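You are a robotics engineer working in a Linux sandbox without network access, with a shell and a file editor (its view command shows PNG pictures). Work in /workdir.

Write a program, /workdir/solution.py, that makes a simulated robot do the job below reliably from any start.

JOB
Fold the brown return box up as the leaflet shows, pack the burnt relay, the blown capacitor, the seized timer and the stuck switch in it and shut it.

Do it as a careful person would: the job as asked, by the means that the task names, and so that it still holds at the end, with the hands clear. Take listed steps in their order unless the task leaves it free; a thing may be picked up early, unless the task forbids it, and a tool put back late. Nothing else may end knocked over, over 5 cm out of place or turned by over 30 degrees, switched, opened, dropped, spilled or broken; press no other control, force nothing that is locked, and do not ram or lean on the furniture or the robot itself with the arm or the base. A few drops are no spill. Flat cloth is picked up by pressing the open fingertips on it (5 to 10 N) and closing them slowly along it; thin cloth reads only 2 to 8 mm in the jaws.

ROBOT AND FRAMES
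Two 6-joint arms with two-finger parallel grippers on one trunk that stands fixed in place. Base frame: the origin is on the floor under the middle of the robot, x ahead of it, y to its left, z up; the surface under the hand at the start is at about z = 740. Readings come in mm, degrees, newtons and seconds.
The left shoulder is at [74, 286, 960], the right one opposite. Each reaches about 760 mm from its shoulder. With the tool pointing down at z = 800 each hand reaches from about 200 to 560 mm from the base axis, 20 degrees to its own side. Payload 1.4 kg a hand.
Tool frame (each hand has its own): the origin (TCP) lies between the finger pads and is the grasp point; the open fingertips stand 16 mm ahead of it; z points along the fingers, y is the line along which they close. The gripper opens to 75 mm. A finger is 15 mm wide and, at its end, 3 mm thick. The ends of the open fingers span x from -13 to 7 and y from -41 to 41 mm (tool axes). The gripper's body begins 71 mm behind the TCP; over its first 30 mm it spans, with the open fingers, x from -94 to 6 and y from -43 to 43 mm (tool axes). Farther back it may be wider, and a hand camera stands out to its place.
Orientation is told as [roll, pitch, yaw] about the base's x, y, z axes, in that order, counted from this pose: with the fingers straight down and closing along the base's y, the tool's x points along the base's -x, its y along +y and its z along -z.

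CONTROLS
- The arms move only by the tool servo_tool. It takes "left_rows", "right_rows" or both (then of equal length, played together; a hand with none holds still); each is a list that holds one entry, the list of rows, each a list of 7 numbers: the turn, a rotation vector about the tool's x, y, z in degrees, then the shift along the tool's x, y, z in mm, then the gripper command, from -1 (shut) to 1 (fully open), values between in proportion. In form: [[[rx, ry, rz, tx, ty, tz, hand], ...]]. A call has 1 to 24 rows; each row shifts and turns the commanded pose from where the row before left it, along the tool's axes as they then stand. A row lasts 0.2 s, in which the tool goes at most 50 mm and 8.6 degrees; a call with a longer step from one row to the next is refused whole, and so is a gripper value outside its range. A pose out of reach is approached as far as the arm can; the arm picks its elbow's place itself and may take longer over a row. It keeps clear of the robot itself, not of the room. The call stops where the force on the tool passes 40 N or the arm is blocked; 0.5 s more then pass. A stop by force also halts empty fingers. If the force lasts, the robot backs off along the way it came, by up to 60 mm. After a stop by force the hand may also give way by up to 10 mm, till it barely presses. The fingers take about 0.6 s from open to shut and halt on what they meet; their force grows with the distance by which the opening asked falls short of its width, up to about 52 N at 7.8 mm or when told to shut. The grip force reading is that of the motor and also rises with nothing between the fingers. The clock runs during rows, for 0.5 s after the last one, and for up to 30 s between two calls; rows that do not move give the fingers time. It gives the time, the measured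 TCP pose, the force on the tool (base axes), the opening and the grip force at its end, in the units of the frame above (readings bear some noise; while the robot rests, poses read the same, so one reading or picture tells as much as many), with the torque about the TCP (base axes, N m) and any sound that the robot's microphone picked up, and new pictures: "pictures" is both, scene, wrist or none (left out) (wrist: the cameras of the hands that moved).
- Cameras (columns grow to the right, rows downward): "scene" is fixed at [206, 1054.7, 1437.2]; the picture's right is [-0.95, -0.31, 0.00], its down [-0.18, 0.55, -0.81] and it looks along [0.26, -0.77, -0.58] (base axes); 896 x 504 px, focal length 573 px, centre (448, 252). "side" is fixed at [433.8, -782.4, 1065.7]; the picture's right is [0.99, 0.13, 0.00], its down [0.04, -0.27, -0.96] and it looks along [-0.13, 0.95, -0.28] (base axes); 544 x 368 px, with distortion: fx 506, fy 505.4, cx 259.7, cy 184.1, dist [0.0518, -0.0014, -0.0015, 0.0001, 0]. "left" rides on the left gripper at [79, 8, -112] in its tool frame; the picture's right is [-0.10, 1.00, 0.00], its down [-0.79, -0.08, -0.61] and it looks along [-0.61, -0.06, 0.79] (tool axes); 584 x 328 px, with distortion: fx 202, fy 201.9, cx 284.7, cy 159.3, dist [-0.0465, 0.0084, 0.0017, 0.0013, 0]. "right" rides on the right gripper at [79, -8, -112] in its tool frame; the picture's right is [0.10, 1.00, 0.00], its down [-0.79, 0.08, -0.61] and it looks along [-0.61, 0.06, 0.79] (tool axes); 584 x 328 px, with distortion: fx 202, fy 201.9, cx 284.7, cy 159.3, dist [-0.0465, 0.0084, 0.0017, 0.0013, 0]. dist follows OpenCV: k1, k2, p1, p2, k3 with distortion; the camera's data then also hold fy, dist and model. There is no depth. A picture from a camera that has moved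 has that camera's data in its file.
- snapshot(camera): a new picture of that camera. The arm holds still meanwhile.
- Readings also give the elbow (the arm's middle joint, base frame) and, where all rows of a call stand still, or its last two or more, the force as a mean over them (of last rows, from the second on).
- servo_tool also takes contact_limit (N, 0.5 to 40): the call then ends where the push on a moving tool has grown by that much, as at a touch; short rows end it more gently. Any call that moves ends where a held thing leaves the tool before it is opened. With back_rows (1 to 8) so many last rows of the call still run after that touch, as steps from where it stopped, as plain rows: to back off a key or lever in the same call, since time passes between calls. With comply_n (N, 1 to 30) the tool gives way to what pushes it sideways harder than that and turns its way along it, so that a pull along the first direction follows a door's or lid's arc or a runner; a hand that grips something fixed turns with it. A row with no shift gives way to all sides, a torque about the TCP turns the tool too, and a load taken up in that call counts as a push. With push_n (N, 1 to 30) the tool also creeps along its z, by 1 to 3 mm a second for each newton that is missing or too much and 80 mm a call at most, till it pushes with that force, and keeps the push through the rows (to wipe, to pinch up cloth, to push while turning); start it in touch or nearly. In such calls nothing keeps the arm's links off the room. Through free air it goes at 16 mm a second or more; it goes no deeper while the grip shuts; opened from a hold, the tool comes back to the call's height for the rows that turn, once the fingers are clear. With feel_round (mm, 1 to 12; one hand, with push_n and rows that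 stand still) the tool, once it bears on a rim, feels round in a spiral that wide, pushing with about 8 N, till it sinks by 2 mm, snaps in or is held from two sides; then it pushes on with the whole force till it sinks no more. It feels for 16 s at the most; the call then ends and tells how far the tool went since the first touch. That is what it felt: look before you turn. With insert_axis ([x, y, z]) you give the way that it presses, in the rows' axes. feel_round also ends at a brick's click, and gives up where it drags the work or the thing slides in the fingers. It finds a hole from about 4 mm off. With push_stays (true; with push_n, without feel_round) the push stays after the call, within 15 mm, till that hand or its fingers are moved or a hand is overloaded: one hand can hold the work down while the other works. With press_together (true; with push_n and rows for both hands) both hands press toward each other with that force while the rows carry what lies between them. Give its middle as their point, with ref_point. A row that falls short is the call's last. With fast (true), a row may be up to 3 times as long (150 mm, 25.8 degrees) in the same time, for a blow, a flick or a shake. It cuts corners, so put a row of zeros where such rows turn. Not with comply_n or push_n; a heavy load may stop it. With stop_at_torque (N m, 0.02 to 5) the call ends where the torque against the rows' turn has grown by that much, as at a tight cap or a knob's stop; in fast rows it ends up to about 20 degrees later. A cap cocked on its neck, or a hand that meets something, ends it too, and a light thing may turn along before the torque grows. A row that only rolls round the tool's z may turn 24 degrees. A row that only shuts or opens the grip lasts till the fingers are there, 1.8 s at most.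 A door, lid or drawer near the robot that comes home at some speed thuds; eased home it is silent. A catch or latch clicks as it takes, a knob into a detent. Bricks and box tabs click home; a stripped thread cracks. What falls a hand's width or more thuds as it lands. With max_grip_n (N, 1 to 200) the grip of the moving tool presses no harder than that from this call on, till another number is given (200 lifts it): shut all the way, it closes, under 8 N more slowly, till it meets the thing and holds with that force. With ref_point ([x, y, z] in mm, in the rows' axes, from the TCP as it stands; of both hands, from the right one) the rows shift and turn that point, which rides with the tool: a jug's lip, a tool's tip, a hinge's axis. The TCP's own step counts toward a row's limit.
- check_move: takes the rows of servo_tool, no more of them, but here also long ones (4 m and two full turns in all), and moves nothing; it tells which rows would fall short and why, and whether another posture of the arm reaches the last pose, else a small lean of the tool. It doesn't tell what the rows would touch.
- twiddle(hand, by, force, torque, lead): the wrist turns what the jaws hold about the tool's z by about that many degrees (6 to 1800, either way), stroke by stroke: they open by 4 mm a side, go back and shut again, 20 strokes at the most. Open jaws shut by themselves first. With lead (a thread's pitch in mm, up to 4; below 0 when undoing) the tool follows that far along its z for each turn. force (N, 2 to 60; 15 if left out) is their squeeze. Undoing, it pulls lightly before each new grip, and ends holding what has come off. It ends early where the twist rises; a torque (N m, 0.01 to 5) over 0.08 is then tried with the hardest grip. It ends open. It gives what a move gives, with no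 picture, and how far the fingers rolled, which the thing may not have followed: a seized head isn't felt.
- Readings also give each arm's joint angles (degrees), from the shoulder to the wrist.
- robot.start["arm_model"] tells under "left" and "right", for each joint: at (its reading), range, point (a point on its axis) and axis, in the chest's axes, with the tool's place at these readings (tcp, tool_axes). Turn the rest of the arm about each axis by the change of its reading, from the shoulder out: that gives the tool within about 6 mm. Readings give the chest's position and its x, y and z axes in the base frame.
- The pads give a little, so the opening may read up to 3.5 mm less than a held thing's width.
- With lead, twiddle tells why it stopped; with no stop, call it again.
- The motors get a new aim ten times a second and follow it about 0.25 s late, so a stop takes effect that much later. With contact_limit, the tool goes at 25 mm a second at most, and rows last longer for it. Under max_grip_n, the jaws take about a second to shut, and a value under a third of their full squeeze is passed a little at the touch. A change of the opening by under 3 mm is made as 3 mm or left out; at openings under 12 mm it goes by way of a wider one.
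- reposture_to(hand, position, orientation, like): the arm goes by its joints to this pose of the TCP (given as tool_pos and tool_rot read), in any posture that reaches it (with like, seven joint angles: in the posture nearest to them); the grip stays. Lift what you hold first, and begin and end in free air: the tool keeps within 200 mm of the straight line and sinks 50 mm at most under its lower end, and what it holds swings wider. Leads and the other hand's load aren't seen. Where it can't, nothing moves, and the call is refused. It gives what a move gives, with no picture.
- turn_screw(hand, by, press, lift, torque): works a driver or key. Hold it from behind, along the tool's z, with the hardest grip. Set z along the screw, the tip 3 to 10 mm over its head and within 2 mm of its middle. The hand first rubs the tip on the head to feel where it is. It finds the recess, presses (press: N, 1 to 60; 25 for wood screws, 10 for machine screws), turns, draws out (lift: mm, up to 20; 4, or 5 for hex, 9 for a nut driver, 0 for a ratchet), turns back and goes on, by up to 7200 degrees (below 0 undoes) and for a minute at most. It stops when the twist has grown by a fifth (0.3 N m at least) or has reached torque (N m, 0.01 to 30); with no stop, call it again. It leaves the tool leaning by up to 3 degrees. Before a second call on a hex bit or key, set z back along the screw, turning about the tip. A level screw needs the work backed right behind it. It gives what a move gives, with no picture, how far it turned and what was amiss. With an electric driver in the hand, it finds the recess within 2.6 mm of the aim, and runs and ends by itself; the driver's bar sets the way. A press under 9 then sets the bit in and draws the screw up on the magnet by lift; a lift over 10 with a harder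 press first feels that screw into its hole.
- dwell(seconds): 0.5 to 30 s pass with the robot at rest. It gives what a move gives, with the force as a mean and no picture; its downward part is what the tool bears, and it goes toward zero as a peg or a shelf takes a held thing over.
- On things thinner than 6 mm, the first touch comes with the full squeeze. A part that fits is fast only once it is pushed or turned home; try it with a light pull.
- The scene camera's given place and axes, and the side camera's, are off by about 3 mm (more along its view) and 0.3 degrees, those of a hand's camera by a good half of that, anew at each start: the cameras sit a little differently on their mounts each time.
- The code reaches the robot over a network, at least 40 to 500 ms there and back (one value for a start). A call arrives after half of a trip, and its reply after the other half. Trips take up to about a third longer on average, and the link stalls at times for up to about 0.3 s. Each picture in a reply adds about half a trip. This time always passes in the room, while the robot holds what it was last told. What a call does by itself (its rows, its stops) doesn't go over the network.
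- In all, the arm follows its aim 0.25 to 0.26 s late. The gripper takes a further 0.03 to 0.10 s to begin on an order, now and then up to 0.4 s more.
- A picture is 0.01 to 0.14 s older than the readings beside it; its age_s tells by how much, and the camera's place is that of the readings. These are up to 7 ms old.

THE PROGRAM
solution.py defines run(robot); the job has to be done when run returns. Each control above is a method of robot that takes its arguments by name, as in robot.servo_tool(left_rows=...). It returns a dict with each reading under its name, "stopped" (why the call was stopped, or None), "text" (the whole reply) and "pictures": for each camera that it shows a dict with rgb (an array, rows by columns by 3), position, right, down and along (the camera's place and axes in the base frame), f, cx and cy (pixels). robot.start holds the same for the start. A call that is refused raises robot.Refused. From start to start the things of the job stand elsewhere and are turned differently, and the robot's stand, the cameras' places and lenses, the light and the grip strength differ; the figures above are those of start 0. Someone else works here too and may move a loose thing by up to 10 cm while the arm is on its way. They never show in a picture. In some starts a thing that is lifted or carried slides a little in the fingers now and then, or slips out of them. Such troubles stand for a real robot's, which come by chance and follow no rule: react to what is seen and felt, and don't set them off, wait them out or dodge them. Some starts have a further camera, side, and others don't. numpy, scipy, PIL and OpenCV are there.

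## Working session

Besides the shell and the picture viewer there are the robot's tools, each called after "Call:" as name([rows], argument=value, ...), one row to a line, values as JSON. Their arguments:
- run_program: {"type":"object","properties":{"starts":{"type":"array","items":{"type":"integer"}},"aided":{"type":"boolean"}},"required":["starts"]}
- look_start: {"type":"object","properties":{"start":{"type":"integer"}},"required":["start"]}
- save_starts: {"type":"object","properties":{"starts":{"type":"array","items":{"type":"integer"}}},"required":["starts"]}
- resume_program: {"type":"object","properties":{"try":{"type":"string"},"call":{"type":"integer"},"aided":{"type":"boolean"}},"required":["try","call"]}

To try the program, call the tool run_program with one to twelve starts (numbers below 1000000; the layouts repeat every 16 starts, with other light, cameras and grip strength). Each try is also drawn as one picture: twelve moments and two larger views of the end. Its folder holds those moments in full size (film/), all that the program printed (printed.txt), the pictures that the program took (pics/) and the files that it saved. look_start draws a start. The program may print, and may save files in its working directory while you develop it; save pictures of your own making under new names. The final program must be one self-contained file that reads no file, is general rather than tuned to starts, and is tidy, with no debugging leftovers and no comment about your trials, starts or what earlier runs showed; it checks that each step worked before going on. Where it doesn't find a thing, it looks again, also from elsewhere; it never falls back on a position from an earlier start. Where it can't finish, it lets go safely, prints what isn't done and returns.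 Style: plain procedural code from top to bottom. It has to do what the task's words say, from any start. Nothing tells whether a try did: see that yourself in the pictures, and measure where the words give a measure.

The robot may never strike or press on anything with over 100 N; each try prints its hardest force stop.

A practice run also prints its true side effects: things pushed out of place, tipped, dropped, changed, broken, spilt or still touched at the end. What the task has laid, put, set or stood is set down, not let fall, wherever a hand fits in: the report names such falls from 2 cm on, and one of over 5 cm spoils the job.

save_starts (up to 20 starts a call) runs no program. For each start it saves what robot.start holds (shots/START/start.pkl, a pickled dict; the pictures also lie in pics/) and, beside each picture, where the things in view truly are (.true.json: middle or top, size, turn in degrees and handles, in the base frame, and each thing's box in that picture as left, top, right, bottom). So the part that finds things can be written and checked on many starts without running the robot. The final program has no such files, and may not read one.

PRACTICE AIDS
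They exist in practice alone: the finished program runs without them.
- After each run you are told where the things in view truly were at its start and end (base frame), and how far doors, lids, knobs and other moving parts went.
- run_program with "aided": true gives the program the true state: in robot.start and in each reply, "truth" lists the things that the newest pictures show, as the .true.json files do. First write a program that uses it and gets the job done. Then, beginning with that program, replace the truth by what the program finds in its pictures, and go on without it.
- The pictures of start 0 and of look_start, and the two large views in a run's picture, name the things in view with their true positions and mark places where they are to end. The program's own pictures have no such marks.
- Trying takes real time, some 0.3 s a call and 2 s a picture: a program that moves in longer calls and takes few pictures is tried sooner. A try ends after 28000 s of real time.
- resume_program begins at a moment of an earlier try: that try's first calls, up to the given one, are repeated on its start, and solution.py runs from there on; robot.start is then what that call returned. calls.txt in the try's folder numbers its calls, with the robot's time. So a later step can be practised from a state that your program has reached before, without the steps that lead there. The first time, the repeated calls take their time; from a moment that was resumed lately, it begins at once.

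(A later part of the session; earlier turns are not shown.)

Call:
run_program(starts=[226,229,230,231,234,238,224,225,227,228,232,236], aided=true)

```text
start 226: the program ran to its end; ended at 864 s after 516 calls; force stops 0; side effects: burnt relay was let fall 4 cm into its place; picture: runs/074_start226/film.png
truly, at the start (base frame, mm): brown return box middle [365.0, 168.0, 741.0], turned -93.0 degrees; burnt relay middle [273.0, -108.0, 750.0], turned -148.0 degrees; brown return box inside top [366.0, 168.0, 743.0], turned -93.0 degrees; blown capacitor middle [329.0, -195.0, 750.0], turned -169.0 degrees; seized timer middle [500.0, -142.0, 751.0], turned 125.0 degrees; stuck switch middle [399.0, -243.0, 750.0], turned 108.0 degrees; brown return box right side middle [359.0, 52.0, 741.0], turned to 0.0 degrees (shut 90.0, open 0.0); brown return box right front ear middle [252.0, 57.0, 741.0], turned to -0.0 degrees (shut 90.0, open 0.0); brown return box front wall middle [258.0, 173.0, 741.0], turned to -0.0 degrees (shut 90.0, open 0.0); brown return box wall top middle [231.0, 174.0, 741.0], turned to -0.0 degrees (shut 90.0, open 0.0); brown return box right back ear middle [465.0, 47.0, 741.0], turned to 0.0 degrees (shut 90.0, open 0.0); brown return box inner wall middle [203.0, 175.0, 741.0], turned to 0.0 degrees (shut 90.0, open 0.0); brown return box back wall middle [471.0, 163.0, 741.0], turned to -0.0 degrees (shut 90.0, open 0.0); brown return box left side middle [370.0, 284.0, 741.0], turned to 0.0 degrees (shut 90.0, open 0.0); brown return box left front ear middle [263.0, 289.0, 741.0], turned to -0.0 degrees (shut 90.0, open 0.0); brown return box right lid wing middle [570.0, 52.0, 741.0], turned to 0.0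 degrees (shut 90.0, open 0.0)
truly, at the end (base frame, mm): 
truly, parts that move: brown return box right side turns from 90 (shut) to 0 (open) degrees: 0 at the start, 0 to 0 on the way, 0 at the end; brown return box right front ear turns from 90 (shut) to 0 (open) degrees: -0 at the start, -0 to -0 on the way, -0 at the end; brown return box front wall turns from 90 (shut) to 0 (open) degrees: -0 at the start, -0 to -0 on the way, -0 at the end; brown return box wall top turns from 90 (shut) to 0 (open) degrees: -0 at the start, -0 to -0 on the way, -0 at the end; brown return box right back ear turns from 90 (shut) to 0 (open) degrees: 0 at the start, 0 to 0 on the way, 0 at the end; brown return box inner wall turns from 90 (shut) to 0 (open) degrees: 0 at the start, 0 to 0 on the way, 0 at the end; brown return box back wall turns from 90 (shut) to 0 (open) degrees: -0 at the start, -0 to -0 on the way, -0 at the end; brown return box left side turns from 90 (shut) to 0 (open) degrees: 0 at the start, 0 to 0 on the way, 0 at the end
fault flap
Trouble when trying to clear the table: only 3 of the parts were found.
Trouble when trying to clear the table: only 3 of the parts were found.
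Trouble when trying to clear the table: only 3 of the parts were found.
Trouble when trying to clear the table: only 3 of the parts were found.
Not done: clear the table, bend the left side, bend the right side, raise the left side, raise the right side,
0:0/0s 1:0/862s FAILED  real 2279

start 229: the program ran to its end; ended at 1162 s after 550 calls; force stops 0; side effects: none; picture: runs/074_start229/film.png
truly, at the start (base frame, mm): brown return box middle [414.0, 271.0, 741.0], turned 53.0 degrees; burnt relay middle [537.0, -138.0, 750.0], turned -152.0 degrees; brown return box inside top [413.0, 272.0, 743.0], turned 53.0 degrees; blown capacitor middle [316.0, -166.0, 750.0], turned 126.0 degrees; seized timer middle [339.0, 56.0, 751.0], turned 178.0 degrees; stuck switch middle [296.0, -6.0, 750.0], turned -161.0 degrees; brown return box left side middle [345.0, 177.0, 741.0], turned to 0.0 degrees (shut 90.0, open 0.0); brown return box left back ear middle [260.0, 241.0, 741.0], turned to 0.0 degrees (shut 90.0, open 0.0); brown return box left front ear middle [431.0, 114.0, 741.0], turned to -0.0 degrees (shut 90.0, open 0.0); brown return box back wall middle [329.0, 334.0, 741.0], turned to -0.0 degrees (shut 90.0, open 0.0); brown return box left lid wing middle [182.0, 311.0, 741.0], turned to 0.0 degrees (shut 90.0, open 0.0); brown return box front wall middle [500.0, 208.0, 741.0], turned to -0.0 degrees (shut 90.0, open 0.0); brown return box wall top middle [522.0, 191.0, 741.0], turned to -0.0 degrees (shut 90.0, open 0.0); brown return box lid middle [248.0, 394.0, 741.0], turned to 0.0 degrees (shut 90.0, open 0.0); brown return box inner wall middle [544.0, 175.0, 741.0], turned to 0.0 degrees (shut 90.0, open 0.0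); brown return box right side middle [483.0, 364.0, 741.0], turned to 0.0 degrees (shut 90.0, open 0.0)
truly, at the end (base frame, mm): brown return box middle [386.0, -167.0, 741.0], turned -4.0 degrees; burnt relay middle [418.0, -196.0, 753.0], turned 175.0 degrees; brown return box inside top [386.0, -166.0, 743.0], turned -4.0 degrees; blown capacitor middle [341.0, -133.0, 753.0], turned -4.0 degrees; seized timer middle [736.0, -270.0, 751.0], turned -173.0 degrees; stuck switch middle [399.0, -135.0, 753.0], turned 169.0 degrees; brown return box left front ear middle [319.0, -241.0, 765.0], turned to 89.6 degrees (shut 90.0, open 0.0); brown return box wall top middle [380.0, -246.0, 791.0], turned to 90.0 degrees (shut 90.0, open 0.0); brown return box front wall middle [380.0, -249.0, 766.0], turned to 89.4 degrees (shut 90.0, open 0.0); brown return box inner wall middle [381.0, -242.0, 766.0], turned to 89.2 degrees (shut 90.0, open 0.0); brown return box left side middle [296.0, -161.0, 766.0], turned to 91.4 degrees (shut 90.0, open 0.0); brown return box right front ear middle [442.0, -250.0, 765.0], turned to 89.6 degrees (shut 90.0, open 0.0); brown return box left back ear middle [329.0, -83.0, 765.0], turned to 87.4 degrees (shut 90.0, open 0.0); brown return box right side middle [477.0, -174.0, 766.0], turned to 91.3 degrees (shut 90.0, open 0.0); brown return box lid flap middle [406.0, 87.0, 868.0], turned to 51.0 degrees (shut 90.0, open 0.0); brown return box back wall middle [394.0, -65.0, 755.0], turned to 32.3 degrees (shut 90.0, open 0.0)
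truly, parts that move: brown return box left side turns from 90 (shut) to 0 (open) degrees: 0 at the start, 0 to 161.8 on the way, 91.4 at the end; brown return box left back ear turns from 90 (shut) to 0 (open) degrees: 0 at the start, -78.9 to 172 on the way, 87.4 at the end; brown return box left front ear turns from 90 (shut) to 0 (open) degrees: -0 at the start, -78.9 to 172 on the way, 89.6 at the end; brown return box back wall turns from 90 (shut) to 0 (open) degrees: -0 at the start, -1.6 to 90.5 on the way, 32.3 at the end; brown return box left lid wing turns from 90 (shut) to 0 (open) degrees: 0 at the start, 0 to 172 on the way, 93.2 at the end; brown return box front wall turns from 90 (shut) to 0 (open) degrees: -0 at the start, -1.4 to 91.3 on the way, 89.4 at the end; brown return box wall top turns from 90 (shut) to 0 (open) degrees: -0 at the start, -0 to 98.4 on the way, 90 at the end; brown return box lid turns from 90 (shut) to 0 (open) degrees: 0 at the start, -1.8 to 2.9 on the way, -0.5 at the end
fault shut
Trouble when trying to pack the parts: the seized timer is out of reach.
Trouble when trying to pack the parts: the right hand cannot reach its work.
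Trouble when trying to pack the parts: the right hand cannot reach its work.
Trouble when trying to pack the parts: the right hand cannot reach its work.
Not done: pack the parts, shut the lid.
0:0/0s 1:0/327s 2:138/22s 3:149/20s 4:160/82s 5:206/53s 6:235/33s 7:250/38s 8:266/35s 9:281/36s 10:296/102s 11:345/16s 12:355/50s 13:383/53s 14:411/46s 15:435/22s 16:445/227s FAILED  real 3703

start 230: the program ran to its end; ended at 1142 s after 476 calls; force stops 0; side effects: none; picture: runs/074_start230/film.png
truly, at the start (base frame, mm): brown return box middle [305.0, 264.0, 741.0], turned -109.0 degrees; burnt relay middle [305.0, -261.0, 750.0], turned 165.0 degrees; brown return box inside top [307.0, 264.0, 743.0], turned -109.0 degrees; blown capacitor middle [446.0, -33.0, 750.0], turned -112.0 degrees; seized timer middle [455.0, -112.0, 751.0], turned 8.0 degrees; stuck switch middle [277.0, -183.0, 750.0], turned 63.0 degrees; brown return box back wall middle [406.0, 230.0, 741.0], turned to -0.0 degrees (shut 90.0, open 0.0); brown return box right side middle [268.0, 154.0, 741.0], turned to 0.0 degrees (shut 90.0, open 0.0); brown return box right back ear middle [368.0, 121.0, 741.0], turned to 0.0 degrees (shut 90.0, open 0.0); brown return box front wall middle [205.0, 299.0, 741.0], turned to -0.0 degrees (shut 90.0, open 0.0); brown return box right front ear middle [166.0, 189.0, 741.0], turned to -0.0 degrees (shut 90.0, open 0.0); brown return box left side middle [343.0, 374.0, 741.0], turned to 0.0 degrees (shut 90.0, open 0.0); brown return box lid middle [502.0, 198.0, 741.0], turned to 0.0 degrees (shut 90.0, open 0.0); brown return box left back ear middle [443.0, 340.0, 741.0], turned to 0.0 degrees (shut 90.0, open 0.0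); brown return box right lid wing middle [471.0, 96.0, 741.0], turned to 0.0 degrees (shut 90.0, open 0.0); brown return box wall top middle [178.0, 308.0, 741.0], turned to -0.0 degrees (shut 90.0, open 0.0)
truly, at the end (base frame, mm): brown return box middle [382.0, -189.0, 741.0], turned -6.0 degrees; burnt relay middle [410.0, -225.0, 753.0], turned -98.0 degrees; brown return box inside top [383.0, -187.0, 743.0], turned -6.0 degrees; blown capacitor middle [345.0, -158.0, 753.0], turned 173.0 degrees; seized timer middle [419.0, -163.0, 754.0], turned -9.0 degrees; stuck switch middle [344.0, -219.0, 753.0], turned -8.0 degrees; brown return box left front ear middle [312.0, -260.0, 765.0], turned to 89.6 degrees (shut 90.0, open 0.0); brown return box wall top middle [374.0, -267.0, 791.0], turned to 85.5 degrees (shut 90.0, open 0.0); brown return box front wall middle [373.0, -270.0, 766.0], turned to 89.4 degrees (shut 90.0, open 0.0); brown return box inner wall middle [374.0, -263.0, 767.0], turned to 93.6 degrees (shut 90.0, open 0.0); brown return box left side middle [292.0, -179.0, 766.0], turned to 91.5 degrees (shut 90.0, open 0.0); brown return box left lid wing middle [309.0, -78.0, 860.0], turned to 94.4 degrees (shut 90.0, open 0.0); brown return box left back ear middle [328.0, -103.0, 765.0], turned to 88.5 degrees (shut 90.0, open 0.0); brown return box right side middle [474.0, -199.0, 766.0], turned to 89.0 degrees (shut 90.0, open 0.0); brown return box lid flap middle [395.0, -79.0, 943.0], turned to 56.8 degrees (shut 90.0, open 0.0); brown return box lid middle [396.0, -69.0, 855.0], turned to 36.3 degrees (shut 90.0, open 0.0)
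truly, parts that move: brown return box back wall turns from 90 (shut) to 0 (open) degrees: -0 at the start, -0 to 90.6 on the way, 48.9 at the end; brown return box right side turns from 90 (shut) to 0 (open) degrees: 0 at the start, -0.1 to 161.3 on the way, 89 at the end; brown return box right back ear turns from 90 (shut) to 0 (open) degrees: 0 at the start, -78.2 to 172 on the way, 89.1 at the end; brown return box front wall turns from 90 (shut) to 0 (open) degrees: -0 at the start, -0 to 90.6 on the way, 89.4 at the end; brown return box right front ear turns from 90 (shut) to 0 (open) degrees: -0 at the start, -78.2 to 172 on the way, 89.6 at the end; brown return box left side turns from 90 (shut) to 0 (open) degrees: 0 at the start, 0 to 161.9 on the way, 91.5 at the end; brown return box lid turns from 90 (shut) to 0 (open) degrees: 0 at the start, -1.3 to 65.2 on the way, 36.3 at the end; brown return box left back ear turns from 90 (shut) to 0 (open) degrees: 0 at the start, -78.9 to 170.1 on the way, 88.5 at the end
fault flap
Trouble when trying to shut the lid: the finger slid off the flap.
Trouble when trying to shut the lid: the right hand cannot reach its work.
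Trouble when trying to shut the lid: the right hand cannot reach its work.
Trouble when trying to shut the lid: the right hand cannot reach its work.
Not done: shut the lid.
0:0/0s 1:0/176s 2:65/28s 3:76/45s 4:94/62s 5:124/63s 6:153/42s 7:168/39s 8:183/41s 9:198/40s 10:213/138s 11:271/20s 12:281/94s 13:327/61s 14:354/56s 15:378/27s 16:388/146s 17:451/64s FAILED  real 3687

start 231: the program ran to its end; ended at 1639 s after 786 calls; force stops 0; side effects: none; picture: runs/074_start231/film.png
truly, at the start (base frame, mm): brown return box middle [387.0, 219.0, 741.0], turned -3.0 degrees; burnt relay middle [337.0, -135.0, 750.0], turned -179.0 degrees; brown return box inside top [387.0, 220.0, 743.0], turned -3.0 degrees; blown capacitor middle [487.0, -4.0, 750.0], turned 29.0 degrees; seized timer middle [271.0, 2.0, 751.0], turned 177.0 degrees; stuck switch middle [182.0, 100.0, 750.0], turned -120.0 degrees; brown return box left side middle [271.0, 225.0, 741.0], turned to 0.0 degrees (shut 90.0, open 0.0); brown return box front wall middle [380.0, 113.0, 741.0], turned to -0.0 degrees (shut 90.0, open 0.0); brown return box left front ear middle [265.0, 118.0, 741.0], turned to -0.0 degrees (shut 90.0, open 0.0); brown return box back wall middle [393.0, 325.0, 741.0], turned to -0.0 degrees (shut 90.0, open 0.0); brown return box left back ear middle [277.0, 331.0, 741.0], turned to 0.0 degrees (shut 90.0, open 0.0); brown return box inner wall middle [377.0, 57.0, 741.0], turned to 0.0 degrees (shut 90.0, open 0.0); brown return box wall top middle [379.0, 85.0, 741.0], turned to -0.0 degrees (shut 90.0, open 0.0); brown return box right side middle [503.0, 212.0, 741.0], turned to 0.0 degrees (shut 90.0, open 0.0); brown return box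 right front ear middle [496.0, 105.0, 741.0], turned to -0.0 degrees (shut 90.0, open 0.0); brown return box right back ear middle [508.0, 318.0, 741.0], turned to 0.0 degrees (shut 90.0, open 0.0)
truly, at the end (base frame, mm): brown return box middle [390.0, -166.0, 741.0], turned 7.0 degrees; burnt relay middle [421.0, -131.0, 753.0], turned -171.0 degrees; brown return box inside top [390.0, -164.0, 743.0], turned 7.0 degrees; blown capacitor middle [348.0, -196.0, 753.0], turned 10.0 degrees; seized timer middle [346.0, -140.0, 754.0], turned 101.0 degrees; stuck switch middle [428.0, -188.0, 753.0], turned -170.0 degrees; brown return box left front ear middle [338.0, -251.0, 765.0], turned to 89.6 degrees (shut 90.0, open 0.0); brown return box wall top middle [400.0, -244.0, 790.0], turned to 93.5 degrees (shut 90.0, open 0.0); brown return box front wall middle [400.0, -247.0, 766.0], turned to 89.4 degrees (shut 90.0, open 0.0); brown return box left side middle [300.0, -177.0, 766.0], turned to 91.1 degrees (shut 90.0, open 0.0); brown return box inner wall middle [399.0, -240.0, 766.0], turned to 85.7 degrees (shut 90.0, open 0.0); brown return box right front ear middle [461.0, -236.0, 766.0], turned to 89.6 degrees (shut 90.0, open 0.0); brown return box left lid wing middle [293.0, -81.0, 859.0], turned to 92.7 degrees (shut 90.0, open 0.0); brown return box left back ear middle [317.0, -95.0, 765.0], turned to 87.9 degrees (shut 90.0, open 0.0); brown return box lid flap middle [378.0, -66.0, 945.0], turned to 48.3 degrees (shut 90.0, open 0.0); brown return box lid middle [376.0, -52.0, 855.0], turned to 39.8 degrees (shut 90.0, open 0.0)
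truly, parts that move: brown return box left side turns from 90 (shut) to 0 (open) degrees: 0 at the start, 0 to 160.4 on the way, 91.1 at the end; brown return box front wall turns from 90 (shut) to 0 (open) degrees: -0 at the start, -0.3 to 90.6 on the way, 89.4 at the end; brown return box left front ear turns from 90 (shut) to 0 (open) degrees: -0 at the start, -75.9 to 165.9 on the way, 89.6 at the end; brown return box back wall turns from 90 (shut) to 0 (open) degrees: -0 at the start, -0 to 90.5 on the way, 62.5 at the end; brown return box left back ear turns from 90 (shut) to 0 (open) degrees: 0 at the start, -75.8 to 166 on the way, 87.9 at the end; brown return box inner wall turns from 90 (shut) to 0 (open) degrees: 0 at the start, 0 to 110.8 on the way, 85.7 at the end; brown return box wall top turns from 90 (shut) to 0 (open) degrees: -0 at the start, -0.1 to 98.6 on the way, 93.5 at the end; brown return box right side turns from 90 (shut) to 0 (open) degrees: 0 at the start, 0 to 161.7 on the way, 90 at the end
fault flap
Trouble when trying to clear the table: only 3 of the parts were found.
Trouble when trying to clear the table: only 3 of the parts were found.
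Trouble when trying to shut the lid: the finger slid off the flap.
Trouble when trying to shut the lid: the right hand cannot reach its work.
Trouble when trying to shut the lid: the right hand cannot reach its work.
Trouble when trying to shut the lid: the right hand cannot reach its work.
Not done: shut the lid.
0:0/0s 1:0/916s 2:414/21s 3:425/19s 4:436/52s 5:465/53s 6:494/36s 7:509/34s 8:524/35s 9:539/36s 10:554/97s 11:602/14s 12:611/49s 13:637/48s 14:664/68s 15:700/22s 16:710/92s 17:763/48s FAILED  real 4778

start 234: the program ran to its end; ended at 904 s after 477 calls; force stops 2, the hardest at 40 N; side effects: none; picture: runs/074_start234/film.png
truly, at the start (base frame, mm): brown return box middle [404.0, 145.0, 741.0], turned -76.0 degrees; burnt relay middle [551.0, -207.0, 750.0], turned -131.0 degrees; brown return box inside top [405.0, 145.0, 743.0], turned -76.0 degrees; blown capacitor middle [293.0, -161.0, 750.0], turned 160.0 degrees; seized timer middle [460.0, -104.0, 751.0], turned -51.0 degrees; stuck switch middle [608.0, -135.0, 750.0], turned 171.0 degrees; brown return box front wall middle [300.0, 119.0, 741.0], turned to -0.0 degrees (shut 90.0, open 0.0); brown return box wall top middle [273.0, 113.0, 741.0], turned to -0.0 degrees (shut 90.0, open 0.0); brown return box inner wall middle [247.0, 106.0, 741.0], turned to -0.0 degrees (shut 90.0, open 0.0); brown return box right front ear middle [327.0, 6.0, 741.0], turned to -0.0 degrees (shut 90.0, open 0.0); brown return box left front ear middle [272.0, 232.0, 741.0], turned to -0.0 degrees (shut 90.0, open 0.0); brown return box right side middle [431.0, 32.0, 741.0], turned to 0.0 degrees (shut 90.0, open 0.0); brown return box left side middle [376.0, 257.0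, 741.0], turned to 0.0 degrees (shut 90.0, open 0.0); brown return box back wall middle [507.0, 170.0, 741.0], turned to -0.0 degrees (shut 90.0, open 0.0); brown return box right back ear middle [534.0, 57.0, 741.0], turned to 0.0 degrees (shut 90.0, open 0.0); brown return box left back ear middle [479.0, 282.0, 741.0], turned to 0.0 degrees (shut 90.0, open 0.0)
truly, at the end (base frame, mm): brown return box middle [382.0, -180.0, 741.0], turned 3.0 degrees; burnt relay middle [414.0, -204.0, 753.0], turned -174.0 degrees; brown return box inside top [382.0, -179.0, 743.0], turned 3.0 degrees; blown capacitor middle [330.0, -210.0, 753.0], turned 98.0 degrees; seized timer middle [400.0, -149.0, 754.0], turned 6.0 degrees; stuck switch middle [329.0, -153.0, 753.0], turned -174.0 degrees; brown return box left front ear middle [325.0, -262.0, 765.0], turned to 89.6 degrees (shut 90.0, open 0.0); brown return box wall top middle [387.0, -259.0, 791.0], turned to 89.2 degrees (shut 90.0, open 0.0); brown return box front wall middle [387.0, -262.0, 766.0], turned to 89.4 degrees (shut 90.0, open 0.0); brown return box inner wall middle [386.0, -255.0, 766.0], turned to 90.0 degrees (shut 90.0, open 0.0); brown return box left side middle [291.0, -186.0, 766.0], turned to 91.5 degrees (shut 90.0, open 0.0); brown return box right front ear middle [448.0, -255.0, 765.0], turned to 89.6 degrees (shut 90.0, open 0.0); brown return box left lid wing middle [290.0, -89.0, 859.0], turned to 93.1 degrees (shut 90.0, open 0.0); brown return box left back ear middle [314.0, -106.0, 765.0], turned to 90.4 degrees (shut 90.0, open 0.0); brown return box lid flap middle [376.0, -78.0, 945.0], turned to 48.3 degrees (shut 90.0, open 0.0); brown return box lid middle [375.0, -65.0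, 855.0], turned to 39.7 degrees (shut 90.0, open 0.0)
truly, parts that move: brown return box front wall turns from 90 (shut) to 0 (open) degrees: -0 at the start, -1.6 to 90.8 on the way, 89.4 at the end; brown return box wall top turns from 90 (shut) to 0 (open) degrees: -0 at the start, -0.1 to 98.2 on the way, 89.2 at the end; brown return box inner wall turns from 90 (shut) to 0 (open) degrees: -0 at the start, -0 to 110.9 on the way, 90 at the end; brown return box right front ear turns from 90 (shut) to 0 (open) degrees: -0 at the start, -73.5 to 170.8 on the way, 89.6 at the end; brown return box left front ear turns from 90 (shut) to 0 (open) degrees: -0 at the start, -78.9 to 170.6 on the way, 89.6 at the end; brown return box right side turns from 90 (shut) to 0 (open) degrees: 0 at the start, 0 to 160.2 on the way, 91.3 at the end; brown return box left side turns from 90 (shut) to 0 (open) degrees: 0 at the start, 0 to 161.2 on the way, 91.5 at the end; brown return box back wall turns from 90 (shut) to 0 (open) degrees: -0 at the start, -0 to 90.5 on the way, 49 at the end
fault flap
Trouble when trying to shut the lid: the finger slid off the flap.
Trouble when trying to shut the lid: the right hand cannot reach its work.
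Trouble when trying to shut the lid: the right hand cannot reach its work.
Trouble when trying to shut the lid: the right hand cannot reach its work.
Not done: shut the lid.
0:0/0s 1:0/142s 2:70/31s 3:86/19s 4:97/50s 5:126/51s 6:155/37s 7:172/34s 8:187/34s 9:202/34s 10:217/98s 11:266/15s 12:276/52s 13:305/45s 14:330/44s 15:352/20s 16:362/156s 17:456/42s FAILED  real 2992

start 238: the program ran to its end; ended at 976 s after 478 calls; force stops 0; side effects: none; picture: runs/074_start238/film.png
truly, at the start (base frame, mm): brown return box middle [396.0, 243.0, 741.0], turned -81.0 degrees; burnt relay middle [622.0, 31.0, 750.0], turned 99.0 degrees; brown return box inside top [398.0, 243.0, 743.0], turned -81.0 degrees; blown capacitor middle [410.0, 16.0, 750.0], turned -32.0 degrees; seized timer middle [524.0, 38.0, 751.0], turned 2.0 degrees; stuck switch middle [453.0, -51.0, 750.0], turned 3.0 degrees; brown return box front wall middle [292.0, 226.0, 741.0], turned to -0.0 degrees (shut 90.0, open 0.0); brown return box wall top middle [264.0, 221.0, 741.0], turned to -0.0 degrees (shut 90.0, open 0.0); brown return box right side middle [415.0, 128.0, 741.0], turned to 0.0 degrees (shut 90.0, open 0.0); brown return box left side middle [378.0, 358.0, 741.0], turned to 0.0 degrees (shut 90.0, open 0.0); brown return box inner wall middle [237.0, 217.0, 741.0], turned to 0.0 degrees (shut 90.0, open 0.0); brown return box back wall middle [501.0, 260.0, 741.0], turned to -0.0 degrees (shut 90.0, open 0.0); brown return box right front ear middle [309.0, 111.0, 741.0], turned to -0.0 degrees (shut 90.0, open 0.0); brown return box left front ear middle [272.0, 340.0, 741.0], turned to -0.0 degrees (shut 90.0, open 0.0); brown return box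 right back ear middle [520.0, 146.0, 741.0], turned to 0.0 degrees (shut 90.0, open 0.0); brown return box left back ear middle [482.0, 375.0, 741.0], turned to 0.0 degrees (shut 90.0, open 0.0)
truly, at the end (base frame, mm): brown return box middle [378.0, -179.0, 741.0], turned 2.0 degrees; burnt relay middle [412.0, -210.0, 753.0], turned 1.0 degrees; brown return box inside top [378.0, -177.0, 743.0], turned 2.0 degrees; blown capacitor middle [337.0, -149.0, 753.0], turned 1.0 degrees; seized timer middle [337.0, -214.0, 754.0], turned 1.0 degrees; stuck switch middle [420.0, -148.0, 753.0], turned 1.0 degrees; brown return box left front ear middle [319.0, -259.0, 766.0], turned to 89.6 degrees (shut 90.0, open 0.0); brown return box wall top middle [381.0, -257.0, 791.0], turned to 87.5 degrees (shut 90.0, open 0.0); brown return box front wall middle [381.0, -261.0, 766.0], turned to 89.4 degrees (shut 90.0, open 0.0); brown return box inner wall middle [381.0, -253.0, 767.0], turned to 91.7 degrees (shut 90.0, open 0.0); brown return box left side middle [287.0, -181.0, 766.0], turned to 90.6 degrees (shut 90.0, open 0.0); brown return box right front ear middle [443.0, -255.0, 766.0], turned to 89.6 degrees (shut 90.0, open 0.0); brown return box left lid wing middle [290.0, -90.0, 858.0], turned to 93.0 degrees (shut 90.0, open 0.0); brown return box lid flap middle [376.0, -88.0, 944.0], turned to 49.5 degrees (shut 90.0, open 0.0); brown return box left back ear middle [312.0, -102.0, 766.0], turned to 88.3 degrees (shut 90.0, open 0.0); brown return box right side middle [470.0, -176.0, 766.0], turned to 90.1 degrees (shut 90.0, open 0.0)
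truly, parts that move: brown return box front wall turns from 90 (shut) to 0 (open) degrees: -0 at the start, -0 to 90.6 on the way, 89.4 at the end; brown return box wall top turns from 90 (shut) to 0 (open) degrees: -0 at the start, -0 to 98 on the way, 87.5 at the end; brown return box right side turns from 90 (shut) to 0 (open) degrees: 0 at the start, 0 to 161.4 on the way, 90.1 at the end; brown return box left side turns from 90 (shut) to 0 (open) degrees: 0 at the start, 0 to 161.5 on the way, 90.6 at the end; brown return box inner wall turns from 90 (shut) to 0 (open) degrees: 0 at the start, 0 to 110.9 on the way, 91.7 at the end; brown return box back wall turns from 90 (shut) to 0 (open) degrees: -0 at the start, -0 to 90.5 on the way, 66.5 at the end; brown return box right front ear turns from 90 (shut) to 0 (open) degrees: -0 at the start, -78.9 to 172 on the way, 89.6 at the end; brown return box left front ear turns from 90 (shut) to 0 (open) degrees: -0 at the start, -78.9 to 172 on the way, 89.6 at the end
fault shut
Trouble when trying to shut the lid: the finger slid off the flap.
Trouble when trying to shut the lid: the right hand cannot reach its work.
Trouble when trying to shut the lid: the right hand cannot reach its work.
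Trouble when trying to shut the lid: the right hand cannot reach its work.
Not done: shut the lid.
0:0/0s 1:0/205s 2:91/23s 3:102/21s 4:113/81s 5:156/54s 6:185/35s 7:200/33s 8:215/34s 9:230/34s 10:245/106s 11:294/15s 12:303/48s 13:329/49s 14:355/69s 15:392/22s 16:402/95s 17:455/50s FAILED  real 3209

start 224: the program ran to its end; ended at 1324 s after 546 calls; force stops 1, the hardest at 40 N; side effects: none; picture: runs/074_start224/film.png
truly, at the start (base frame, mm): brown return box middle [341.0, 112.0, 741.0], turned -86.0 degrees; burnt relay middle [310.0, -73.0, 750.0], turned 96.0 degrees; brown return box inside top [342.0, 112.0, 743.0], turned -86.0 degrees; blown capacitor middle [442.0, -248.0, 750.0], turned -79.0 degrees; seized timer middle [530.0, -114.0, 751.0], turned 115.0 degrees; stuck switch middle [207.0, -96.0, 750.0], turned -111.0 degrees; brown return box front wall middle [235.0, 105.0, 741.0], turned to -0.0 degrees (shut 90.0, open 0.0); brown return box wall top middle [207.0, 104.0, 741.0], turned to -0.0 degrees (shut 90.0, open 0.0); brown return box right front ear middle [241.0, -11.0, 741.0], turned to -0.0 degrees (shut 90.0, open 0.0); brown return box right side middle [348.0, -4.0, 741.0], turned to 0.0 degrees (shut 90.0, open 0.0); brown return box inner wall middle [179.0, 102.0, 741.0], turned to 0.0 degrees (shut 90.0, open 0.0); brown return box right back ear middle [454.0, 3.0, 741.0], turned to 0.0 degrees (shut 90.0, open 0.0); brown return box left front ear middle [226.0, 221.0, 741.0], turned to -0.0 degrees (shut 90.0, open 0.0); brown return box left side middle [333.0, 228.0, 741.0], turned to 0.0 degrees (shut 90.0, open 0.0); brown return box back wall middle [447.0, 119.0, 741.0],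 turned to -0.0 degrees (shut 90.0, open 0.0); brown return box right lid wing middle [557.0, 20.0, 741.0], turned to 0.0 degrees (shut 90.0, open 0.0)
truly, at the end (base frame, mm): brown return box middle [404.0, -204.0, 741.0], turned 6.0 degrees; burnt relay middle [357.0, -176.0, 753.0], turned 5.0 degrees; brown return box inside top [404.0, -203.0, 743.0], turned 6.0 degrees; blown capacitor middle [445.0, -224.0, 753.0], turned 7.0 degrees; seized timer middle [442.0, -164.0, 754.0], turned 99.0 degrees; stuck switch middle [359.0, -237.0, 753.0], turned -172.0 degrees; brown return box left front ear middle [351.0, -289.0, 766.0], turned to 89.6 degrees (shut 90.0, open 0.0); brown return box wall top middle [413.0, -282.0, 790.0], turned to 91.3 degrees (shut 90.0, open 0.0); brown return box left side middle [313.0, -214.0, 766.0], turned to 89.8 degrees (shut 90.0, open 0.0); brown return box left lid wing middle [319.0, -209.0, 768.0], turned to 95.0 degrees (shut 90.0, open 0.0); brown return box front wall middle [413.0, -286.0, 766.0], turned to 89.4 degrees (shut 90.0, open 0.0); brown return box inner wall middle [412.0, -279.0, 766.0], turned to 87.9 degrees (shut 90.0, open 0.0); brown return box lid flap middle [412.0, -274.0, 764.0], turned to 84.8 degrees (shut 90.0, open 0.0); brown return box lid middle [403.0, -197.0, 787.0], turned to 94.9 degrees (shut 90.0, open 0.0); brown return box right front ear middle [474.0, -276.0, 765.0], turned to 89.6 degrees (shut 90.0, open 0.0); brown return box left back ear middle [332.0, -133.0, 766.0], turned to 89.4 degrees (shut 90.0, open 0.0)
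truly, parts that move: brown return box front wall turns from 90 (shut) to 0 (open) degrees: -0 at the start, -0.4 to 90.8 on the way, 89.4 at the end; brown return box wall top turns from 90 (shut) to 0 (open) degrees: -0 at the start, -0 to 98.7 on the way, 91.3 at the end; brown return box right front ear turns from 90 (shut) to 0 (open) degrees: -0 at the start, -78.9 to 172 on the way, 89.6 at the end; brown return box right side turns from 90 (shut) to 0 (open) degrees: 0 at the start, -0.1 to 162 on the way, 91.2 at the end; brown return box inner wall turns from 90 (shut) to 0 (open) degrees: 0 at the start, 0 to 111 on the way, 87.9 at the end; brown return box right back ear turns from 90 (shut) to 0 (open) degrees: 0 at the start, -78.9 to 166 on the way, 89.5 at the end; brown return box left front ear turns from 90 (shut) to 0 (open) degrees: -0 at the start, -68.8 to 172 on the way, 89.6 at the end; brown return box left side turns from 90 (shut) to 0 (open) degrees: 0 at the start, 0 to 158 on the way, 89.8 at the end
fault none
The box is folded, packed and shut.
0:0/0s 1:0/228s 2:91/28s 3:102/25s 4:113/65s 5:145/69s 6:176/56s 7:196/75s 8:226/42s 9:241/42s 10:256/145s 11:314/19s 12:324/62s 13:350/150s 14:418/56s 15:440/28s 16:450/137s 17:515/83s  real 4231

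start 225: the program ran to its end; ended at 1050 s after 491 calls; force stops 0; side effects: none; picture: runs/074_start225/film.png
truly, at the start (base frame, mm): brown return box middle [501.0, 103.0, 741.0], turned 3.0 degrees; burnt relay middle [472.0, -161.0, 750.0], turned 86.0 degrees; brown return box inside top [501.0, 104.0, 743.0], turned 3.0 degrees; blown capacitor middle [412.0, -331.0, 750.0], turned -109.0 degrees; seized timer middle [698.0, -195.0, 751.0], turned 71.0 degrees; stuck switch middle [430.0, -251.0, 750.0], turned 54.0 degrees; brown return box left side middle [385.0, 97.0, 741.0], turned to 0.0 degrees (shut 90.0, open 0.0); brown return box left back ear middle [381.0, 203.0, 741.0], turned to 0.0 degrees (shut 90.0, open 0.0); brown return box left front ear middle [390.0, -10.0, 741.0], turned to -0.0 degrees (shut 90.0, open 0.0); brown return box back wall middle [496.0, 209.0, 741.0], turned to -0.0 degrees (shut 90.0, open 0.0); brown return box front wall middle [506.0, -3.0, 741.0], turned to -0.0 degrees (shut 90.0, open 0.0); brown return box left lid wing middle [386.0, 308.0, 741.0], turned to 0.0 degrees (shut 90.0, open 0.0); brown return box wall top middle [507.0, -31.0, 741.0], turned to -0.0 degrees (shut 90.0, open 0.0); brown return box inner wall middle [509.0, -59.0, 741.0], turned to 0.0 degrees (shut 90.0, open 0.0); brown return box lid middle [492.0, 310.0, 741.0], turned to 0.0 degrees (shut 90.0, open 0.0); brown return box right side middle [617.0, 108.0, 741.0], turned to 0.0 degrees (shut 90.0, open 0.0)
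truly, at the end (base frame, mm): brown return box middle [390.0, -166.0, 741.0], turned 1.0 degrees; burnt relay middle [348.0, -131.0, 753.0], turned 1.0 degrees; brown return box inside top [390.0, -164.0, 743.0], turned 1.0 degrees; blown capacitor middle [427.0, -189.0, 753.0], turned 0.0 degrees; seized timer middle [427.0, -129.0, 754.0], turned 88.0 degrees; stuck switch middle [355.0, -190.0, 753.0], turned 1.0 degrees; brown return box left front ear middle [329.0, -245.0, 766.0], turned to 89.6 degrees (shut 90.0, open 0.0); brown return box wall top middle [391.0, -245.0, 791.0], turned to 88.9 degrees (shut 90.0, open 0.0); brown return box front wall middle [391.0, -248.0, 766.0], turned to 89.4 degrees (shut 90.0, open 0.0); brown return box inner wall middle [391.0, -241.0, 767.0], turned to 90.3 degrees (shut 90.0, open 0.0); brown return box left side middle [299.0, -167.0, 766.0], turned to 90.8 degrees (shut 90.0, open 0.0); brown return box right front ear middle [453.0, -243.0, 766.0], turned to 89.6 degrees (shut 90.0, open 0.0); brown return box lid flap middle [386.0, 101.0, 853.0], turned to 46.5 degrees (shut 90.0, open 0.0); brown return box left back ear middle [325.0, -88.0, 766.0], turned to 89.1 degrees (shut 90.0, open 0.0); brown return box right side middle [481.0, -165.0, 766.0], turned to 89.9 degrees (shut 90.0, open 0.0); brown return box left lid wing middle [301.0, 20.0, 817.0], turned to 93.7 degrees (shut 90.0, open 0.0)
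truly, parts that move: brown return box left side turns from 90 (shut) to 0 (open) degrees: 0 at the start, 0 to 160.7 on the way, 90.8 at the end; brown return box left back ear turns from 90 (shut) to 0 (open) degrees: 0 at the start, -77.4 to 172 on the way, 89.1 at the end; brown return box left front ear turns from 90 (shut) to 0 (open) degrees: -0 at the start, -77.4 to 172 on the way, 89.6 at the end; brown return box back wall turns from 90 (shut) to 0 (open) degrees: -0 at the start, -0 to 81.3 on the way, 27.5 at the end; brown return box front wall turns from 90 (shut) to 0 (open) degrees: -0 at the start, -0 to 90.6 on the way, 89.4 at the end; brown return box left lid wing turns from 90 (shut) to 0 (open) degrees: 0 at the start, 0 to 172 on the way, 93.7 at the end; brown return box wall top turns from 90 (shut) to 0 (open) degrees: -0 at the start, -0.1 to 98.4 on the way, 88.9 at the end; brown return box inner wall turns from 90 (shut) to 0 (open) degrees: 0 at the start, -0.1 to 106.3 on the way, 90.3 at the end
fault pack
Trouble when trying to pack the parts: injected.
Trouble when trying to pack the parts: the right hand cannot reach its work.
Trouble when trying to pack the parts: the right hand cannot reach its work.
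Trouble when trying to pack the parts: the right hand cannot reach its work.
Not done: pack the parts, shut the lid.
0:0/0s 1:0/300s 2:126/22s 3:137/21s 4:148/54s 5:177/56s 6:206/37s 7:221/37s 8:236/46s 9:256/37s 10:271/105s 11:321/16s 12:331/52s 13:358/55s 14:385/76s 15:424/24s 16:434/112s FAILED  real 3393

start 227: the program ran to its end; ended at 888 s after 459 calls; force stops 0; side effects: none; picture: runs/074_start227/film.png
truly, at the start (base frame, mm): brown return box middle [396.0, 269.0, 741.0], turned -72.0 degrees; burnt relay middle [429.0, -23.0, 750.0], turned 74.0 degrees; brown return box inside top [397.0, 269.0, 743.0], turned -72.0 degrees; blown capacitor middle [494.0, -51.0, 750.0], turned -79.0 degrees; seized timer middle [365.0, -216.0, 751.0], turned 179.0 degrees; stuck switch middle [517.0, 78.0, 750.0], turned -93.0 degrees; brown return box left side middle [360.0, 379.0, 741.0], turned to 0.0 degrees (shut 90.0, open 0.0); brown return box front wall middle [294.0, 236.0, 741.0], turned to -0.0 degrees (shut 90.0, open 0.0); brown return box left front ear middle [258.0, 347.0, 741.0], turned to -0.0 degrees (shut 90.0, open 0.0); brown return box wall top middle [268.0, 228.0, 741.0], turned to -0.0 degrees (shut 90.0, open 0.0); brown return box back wall middle [497.0, 301.0, 741.0], turned to -0.0 degrees (shut 90.0, open 0.0); brown return box inner wall middle [242.0, 220.0, 741.0], turned to -0.0 degrees (shut 90.0, open 0.0); brown return box left back ear middle [461.0, 411.0, 741.0], turned to 0.0 degrees (shut 90.0, open 0.0); brown return box right side middle [431.0, 158.0, 741.0], turned to 0.0 degrees (shut 90.0, open 0.0); brown return box right front ear middle [328.0, 125.0, 741.0], turned to -0.0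 degrees (shut 90.0, open 0.0); brown return box right back ear middle [531.0, 190.0, 741.0], turned to 0.0 degrees (shut 90.0, open 0.0)
truly, at the end (base frame, mm): brown return box middle [385.0, -164.0, 741.0], turned 1.0 degrees; burnt relay middle [359.0, -132.0, 753.0], turned 90.0 degrees; brown return box inside top [385.0, -162.0, 743.0], turned 1.0 degrees; blown capacitor middle [437.0, -127.0, 753.0], turned 179.0 degrees; seized timer middle [431.0, -187.0, 754.0], turned -88.0 degrees; stuck switch middle [346.0, -193.0, 753.0], turned -178.0 degrees; brown return box left front ear middle [325.0, -244.0, 766.0], turned to 89.6 degrees (shut 90.0, open 0.0); brown return box wall top middle [387.0, -242.0, 790.0], turned to 93.6 degrees (shut 90.0, open 0.0); brown return box front wall middle [387.0, -246.0, 766.0], turned to 89.4 degrees (shut 90.0, open 0.0); brown return box inner wall middle [387.0, -238.0, 766.0], turned to 85.6 degrees (shut 90.0, open 0.0); brown return box left side middle [294.0, -166.0, 766.0], turned to 89.7 degrees (shut 90.0, open 0.0); brown return box right front ear middle [450.0, -241.0, 766.0], turned to 89.6 degrees (shut 90.0, open 0.0); brown return box left lid wing middle [297.0, -73.0, 858.0], turned to 93.3 degrees (shut 90.0, open 0.0); brown return box lid flap middle [383.0, -69.0, 945.0], turned to 48.9 degrees (shut 90.0, open 0.0); brown return box left back ear middle [319.0, -86.0, 766.0], turned to 86.7 degrees (shut 90.0, open 0.0); brown return box right side middle [477.0, -162.0, 766.0], turned to 89.8 degrees (shut 90.0, open 0.0)
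truly, parts that move: brown return box left side turns from 90 (shut) to 0 (open) degrees: 0 at the start, 0 to 161.2 on the way, 89.7 at the end; brown return box front wall turns from 90 (shut) to 0 (open) degrees: -0 at the start, -0 to 90.8 on the way, 89.4 at the end; brown return box left front ear turns from 90 (shut) to 0 (open) degrees: -0 at the start, -78.8 to 172 on the way, 89.6 at the end; brown return box wall top turns from 90 (shut) to 0 (open) degrees: -0 at the start, -0 to 98 on the way, 93.6 at the end; brown return box back wall turns from 90 (shut) to 0 (open) degrees: -0 at the start, -0 to 90.5 on the way, 65.3 at the end; brown return box inner wall turns from 90 (shut) to 0 (open) degrees: -0 at the start, -0 to 111.2 on the way, 85.6 at the end; brown return box left back ear turns from 90 (shut) to 0 (open) degrees: 0 at the start, -78.8 to 167.1 on the way, 86.7 at the end; brown return box right side turns from 90 (shut) to 0 (open) degrees: 0 at the start, 0 to 162 on the way, 89.8 at the end
fault none
Trouble when trying to shut the lid: the finger slid off the flap.
Trouble when trying to shut the lid: the right hand cannot reach its work.
Trouble when trying to shut the lid: the right hand cannot reach its work.
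Trouble when trying to shut the lid: the right hand cannot reach its work.
Not done: shut the lid.
0:0/0s 1:0/153s 2:74/24s 3:85/19s 4:96/48s 5:125/51s 6:154/37s 7:171/33s 8:186/34s 9:201/34s 10:216/101s 11:266/14s 12:275/52s 13:304/55s 14:335/71s 15:373/20s 16:383/93s 17:436/46s FAILED  real 2971

start 228: the program ran to its end; ended at 1014 s after 481 calls; force stops 1, the hardest at 40 N; side effects: none; picture: runs/074_start228/film.png
truly, at the start (base frame, mm): brown return box middle [395.0, 129.0, 741.0], turned -90.0 degrees; burnt relay middle [224.0, -179.0, 750.0], turned 71.0 degrees; brown return box inside top [397.0, 129.0, 743.0], turned -90.0 degrees; blown capacitor middle [380.0, -103.0, 750.0], turned -75.0 degrees; seized timer middle [334.0, -288.0, 751.0], turned -14.0 degrees; stuck switch middle [219.0, -88.0, 750.0], turned -77.0 degrees; brown return box front wall middle [289.0, 128.0, 741.0], turned to -0.0 degrees (shut 90.0, open 0.0); brown return box wall top middle [261.0, 128.0, 741.0], turned to -0.0 degrees (shut 90.0, open 0.0); brown return box right front ear middle [289.0, 12.0, 741.0], turned to -0.0 degrees (shut 90.0, open 0.0); brown return box inner wall middle [233.0, 128.0, 741.0], turned to 0.0 degrees (shut 90.0, open 0.0); brown return box right side middle [396.0, 13.0, 741.0], turned to 0.0 degrees (shut 90.0, open 0.0); brown return box left front ear middle [287.0, 244.0, 741.0], turned to -0.0 degrees (shut 90.0, open 0.0); brown return box left side middle [394.0, 245.0, 741.0], turned to 0.0 degrees (shut 90.0, open 0.0); brown return box back wall middle [501.0, 130.0, 741.0], turned to -0.0 degrees (shut 90.0, open 0.0); brown return box right back ear middle [502.0, 14.0, 741.0],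 turned to 0.0 degrees (shut 90.0, open 0.0); brown return box left back ear middle [500.0, 246.0, 741.0], turned to 0.0 degrees (shut 90.0, open 0.0)
truly, at the end (base frame, mm): brown return box middle [383.0, -163.0, 741.0], turned 11.0 degrees; burnt relay middle [356.0, -199.0, 753.0], turned 15.0 degrees; brown return box inside top [382.0, -162.0, 743.0], turned 11.0 degrees; blown capacitor middle [348.0, -140.0, 753.0], turned -167.0 degrees; seized timer middle [428.0, -183.0, 754.0], turned 13.0 degrees; stuck switch middle [411.0, -130.0, 753.0], turned -166.0 degrees; brown return box left front ear middle [336.0, -252.0, 766.0], turned to 89.6 degrees (shut 90.0, open 0.0); brown return box wall top middle [398.0, -240.0, 790.0], turned to 93.6 degrees (shut 90.0, open 0.0); brown return box left side middle [293.0, -181.0, 766.0], turned to 89.7 degrees (shut 90.0, open 0.0); brown return box front wall middle [398.0, -244.0, 766.0], turned to 89.4 degrees (shut 90.0, open 0.0); brown return box inner wall middle [397.0, -237.0, 766.0], turned to 85.5 degrees (shut 90.0, open 0.0); brown return box left lid wing middle [282.0, -94.0, 857.0], turned to 93.5 degrees (shut 90.0, open 0.0); brown return box right front ear middle [458.0, -229.0, 765.0], turned to 89.6 degrees (shut 90.0, open 0.0); brown return box lid flap middle [367.0, -81.0, 943.0], turned to 51.9 degrees (shut 90.0, open 0.0); brown return box left back ear middle [304.0, -98.0, 766.0], turned to 87.4 degrees (shut 90.0, open 0.0); brown return box lid middle [362.0, -59.0, 856.0], turned to 44.5 degrees (shut 90.0, open 0.0)
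truly, parts that move: brown return box front wall turns from 90 (shut) to 0 (open) degrees: -0 at the start, -0 to 90.6 on the way, 89.4 at the end; brown return box wall top turns from 90 (shut) to 0 (open) degrees: -0 at the start, -0 to 98.5 on the way, 93.6 at the end; brown return box right front ear turns from 90 (shut) to 0 (open) degrees: -0 at the start, -78.9 to 172 on the way, 89.6 at the end; brown return box inner wall turns from 90 (shut) to 0 (open) degrees: 0 at the start, 0 to 111.6 on the way, 85.5 at the end; brown return box right side turns from 90 (shut) to 0 (open) degrees: 0 at the start, -0.3 to 162 on the way, 91.6 at the end; brown return box left front ear turns from 90 (shut) to 0 (open) degrees: -0 at the start, -78.9 to 172 on the way, 89.6 at the end; brown return box left side turns from 90 (shut) to 0 (open) degrees: 0 at the start, 0 to 161.4 on the way, 89.7 at the end; brown return box back wall turns from 90 (shut) to 0 (open) degrees: -0 at the start, -0 to 90.5 on the way, 63.8 at the end
fault flap
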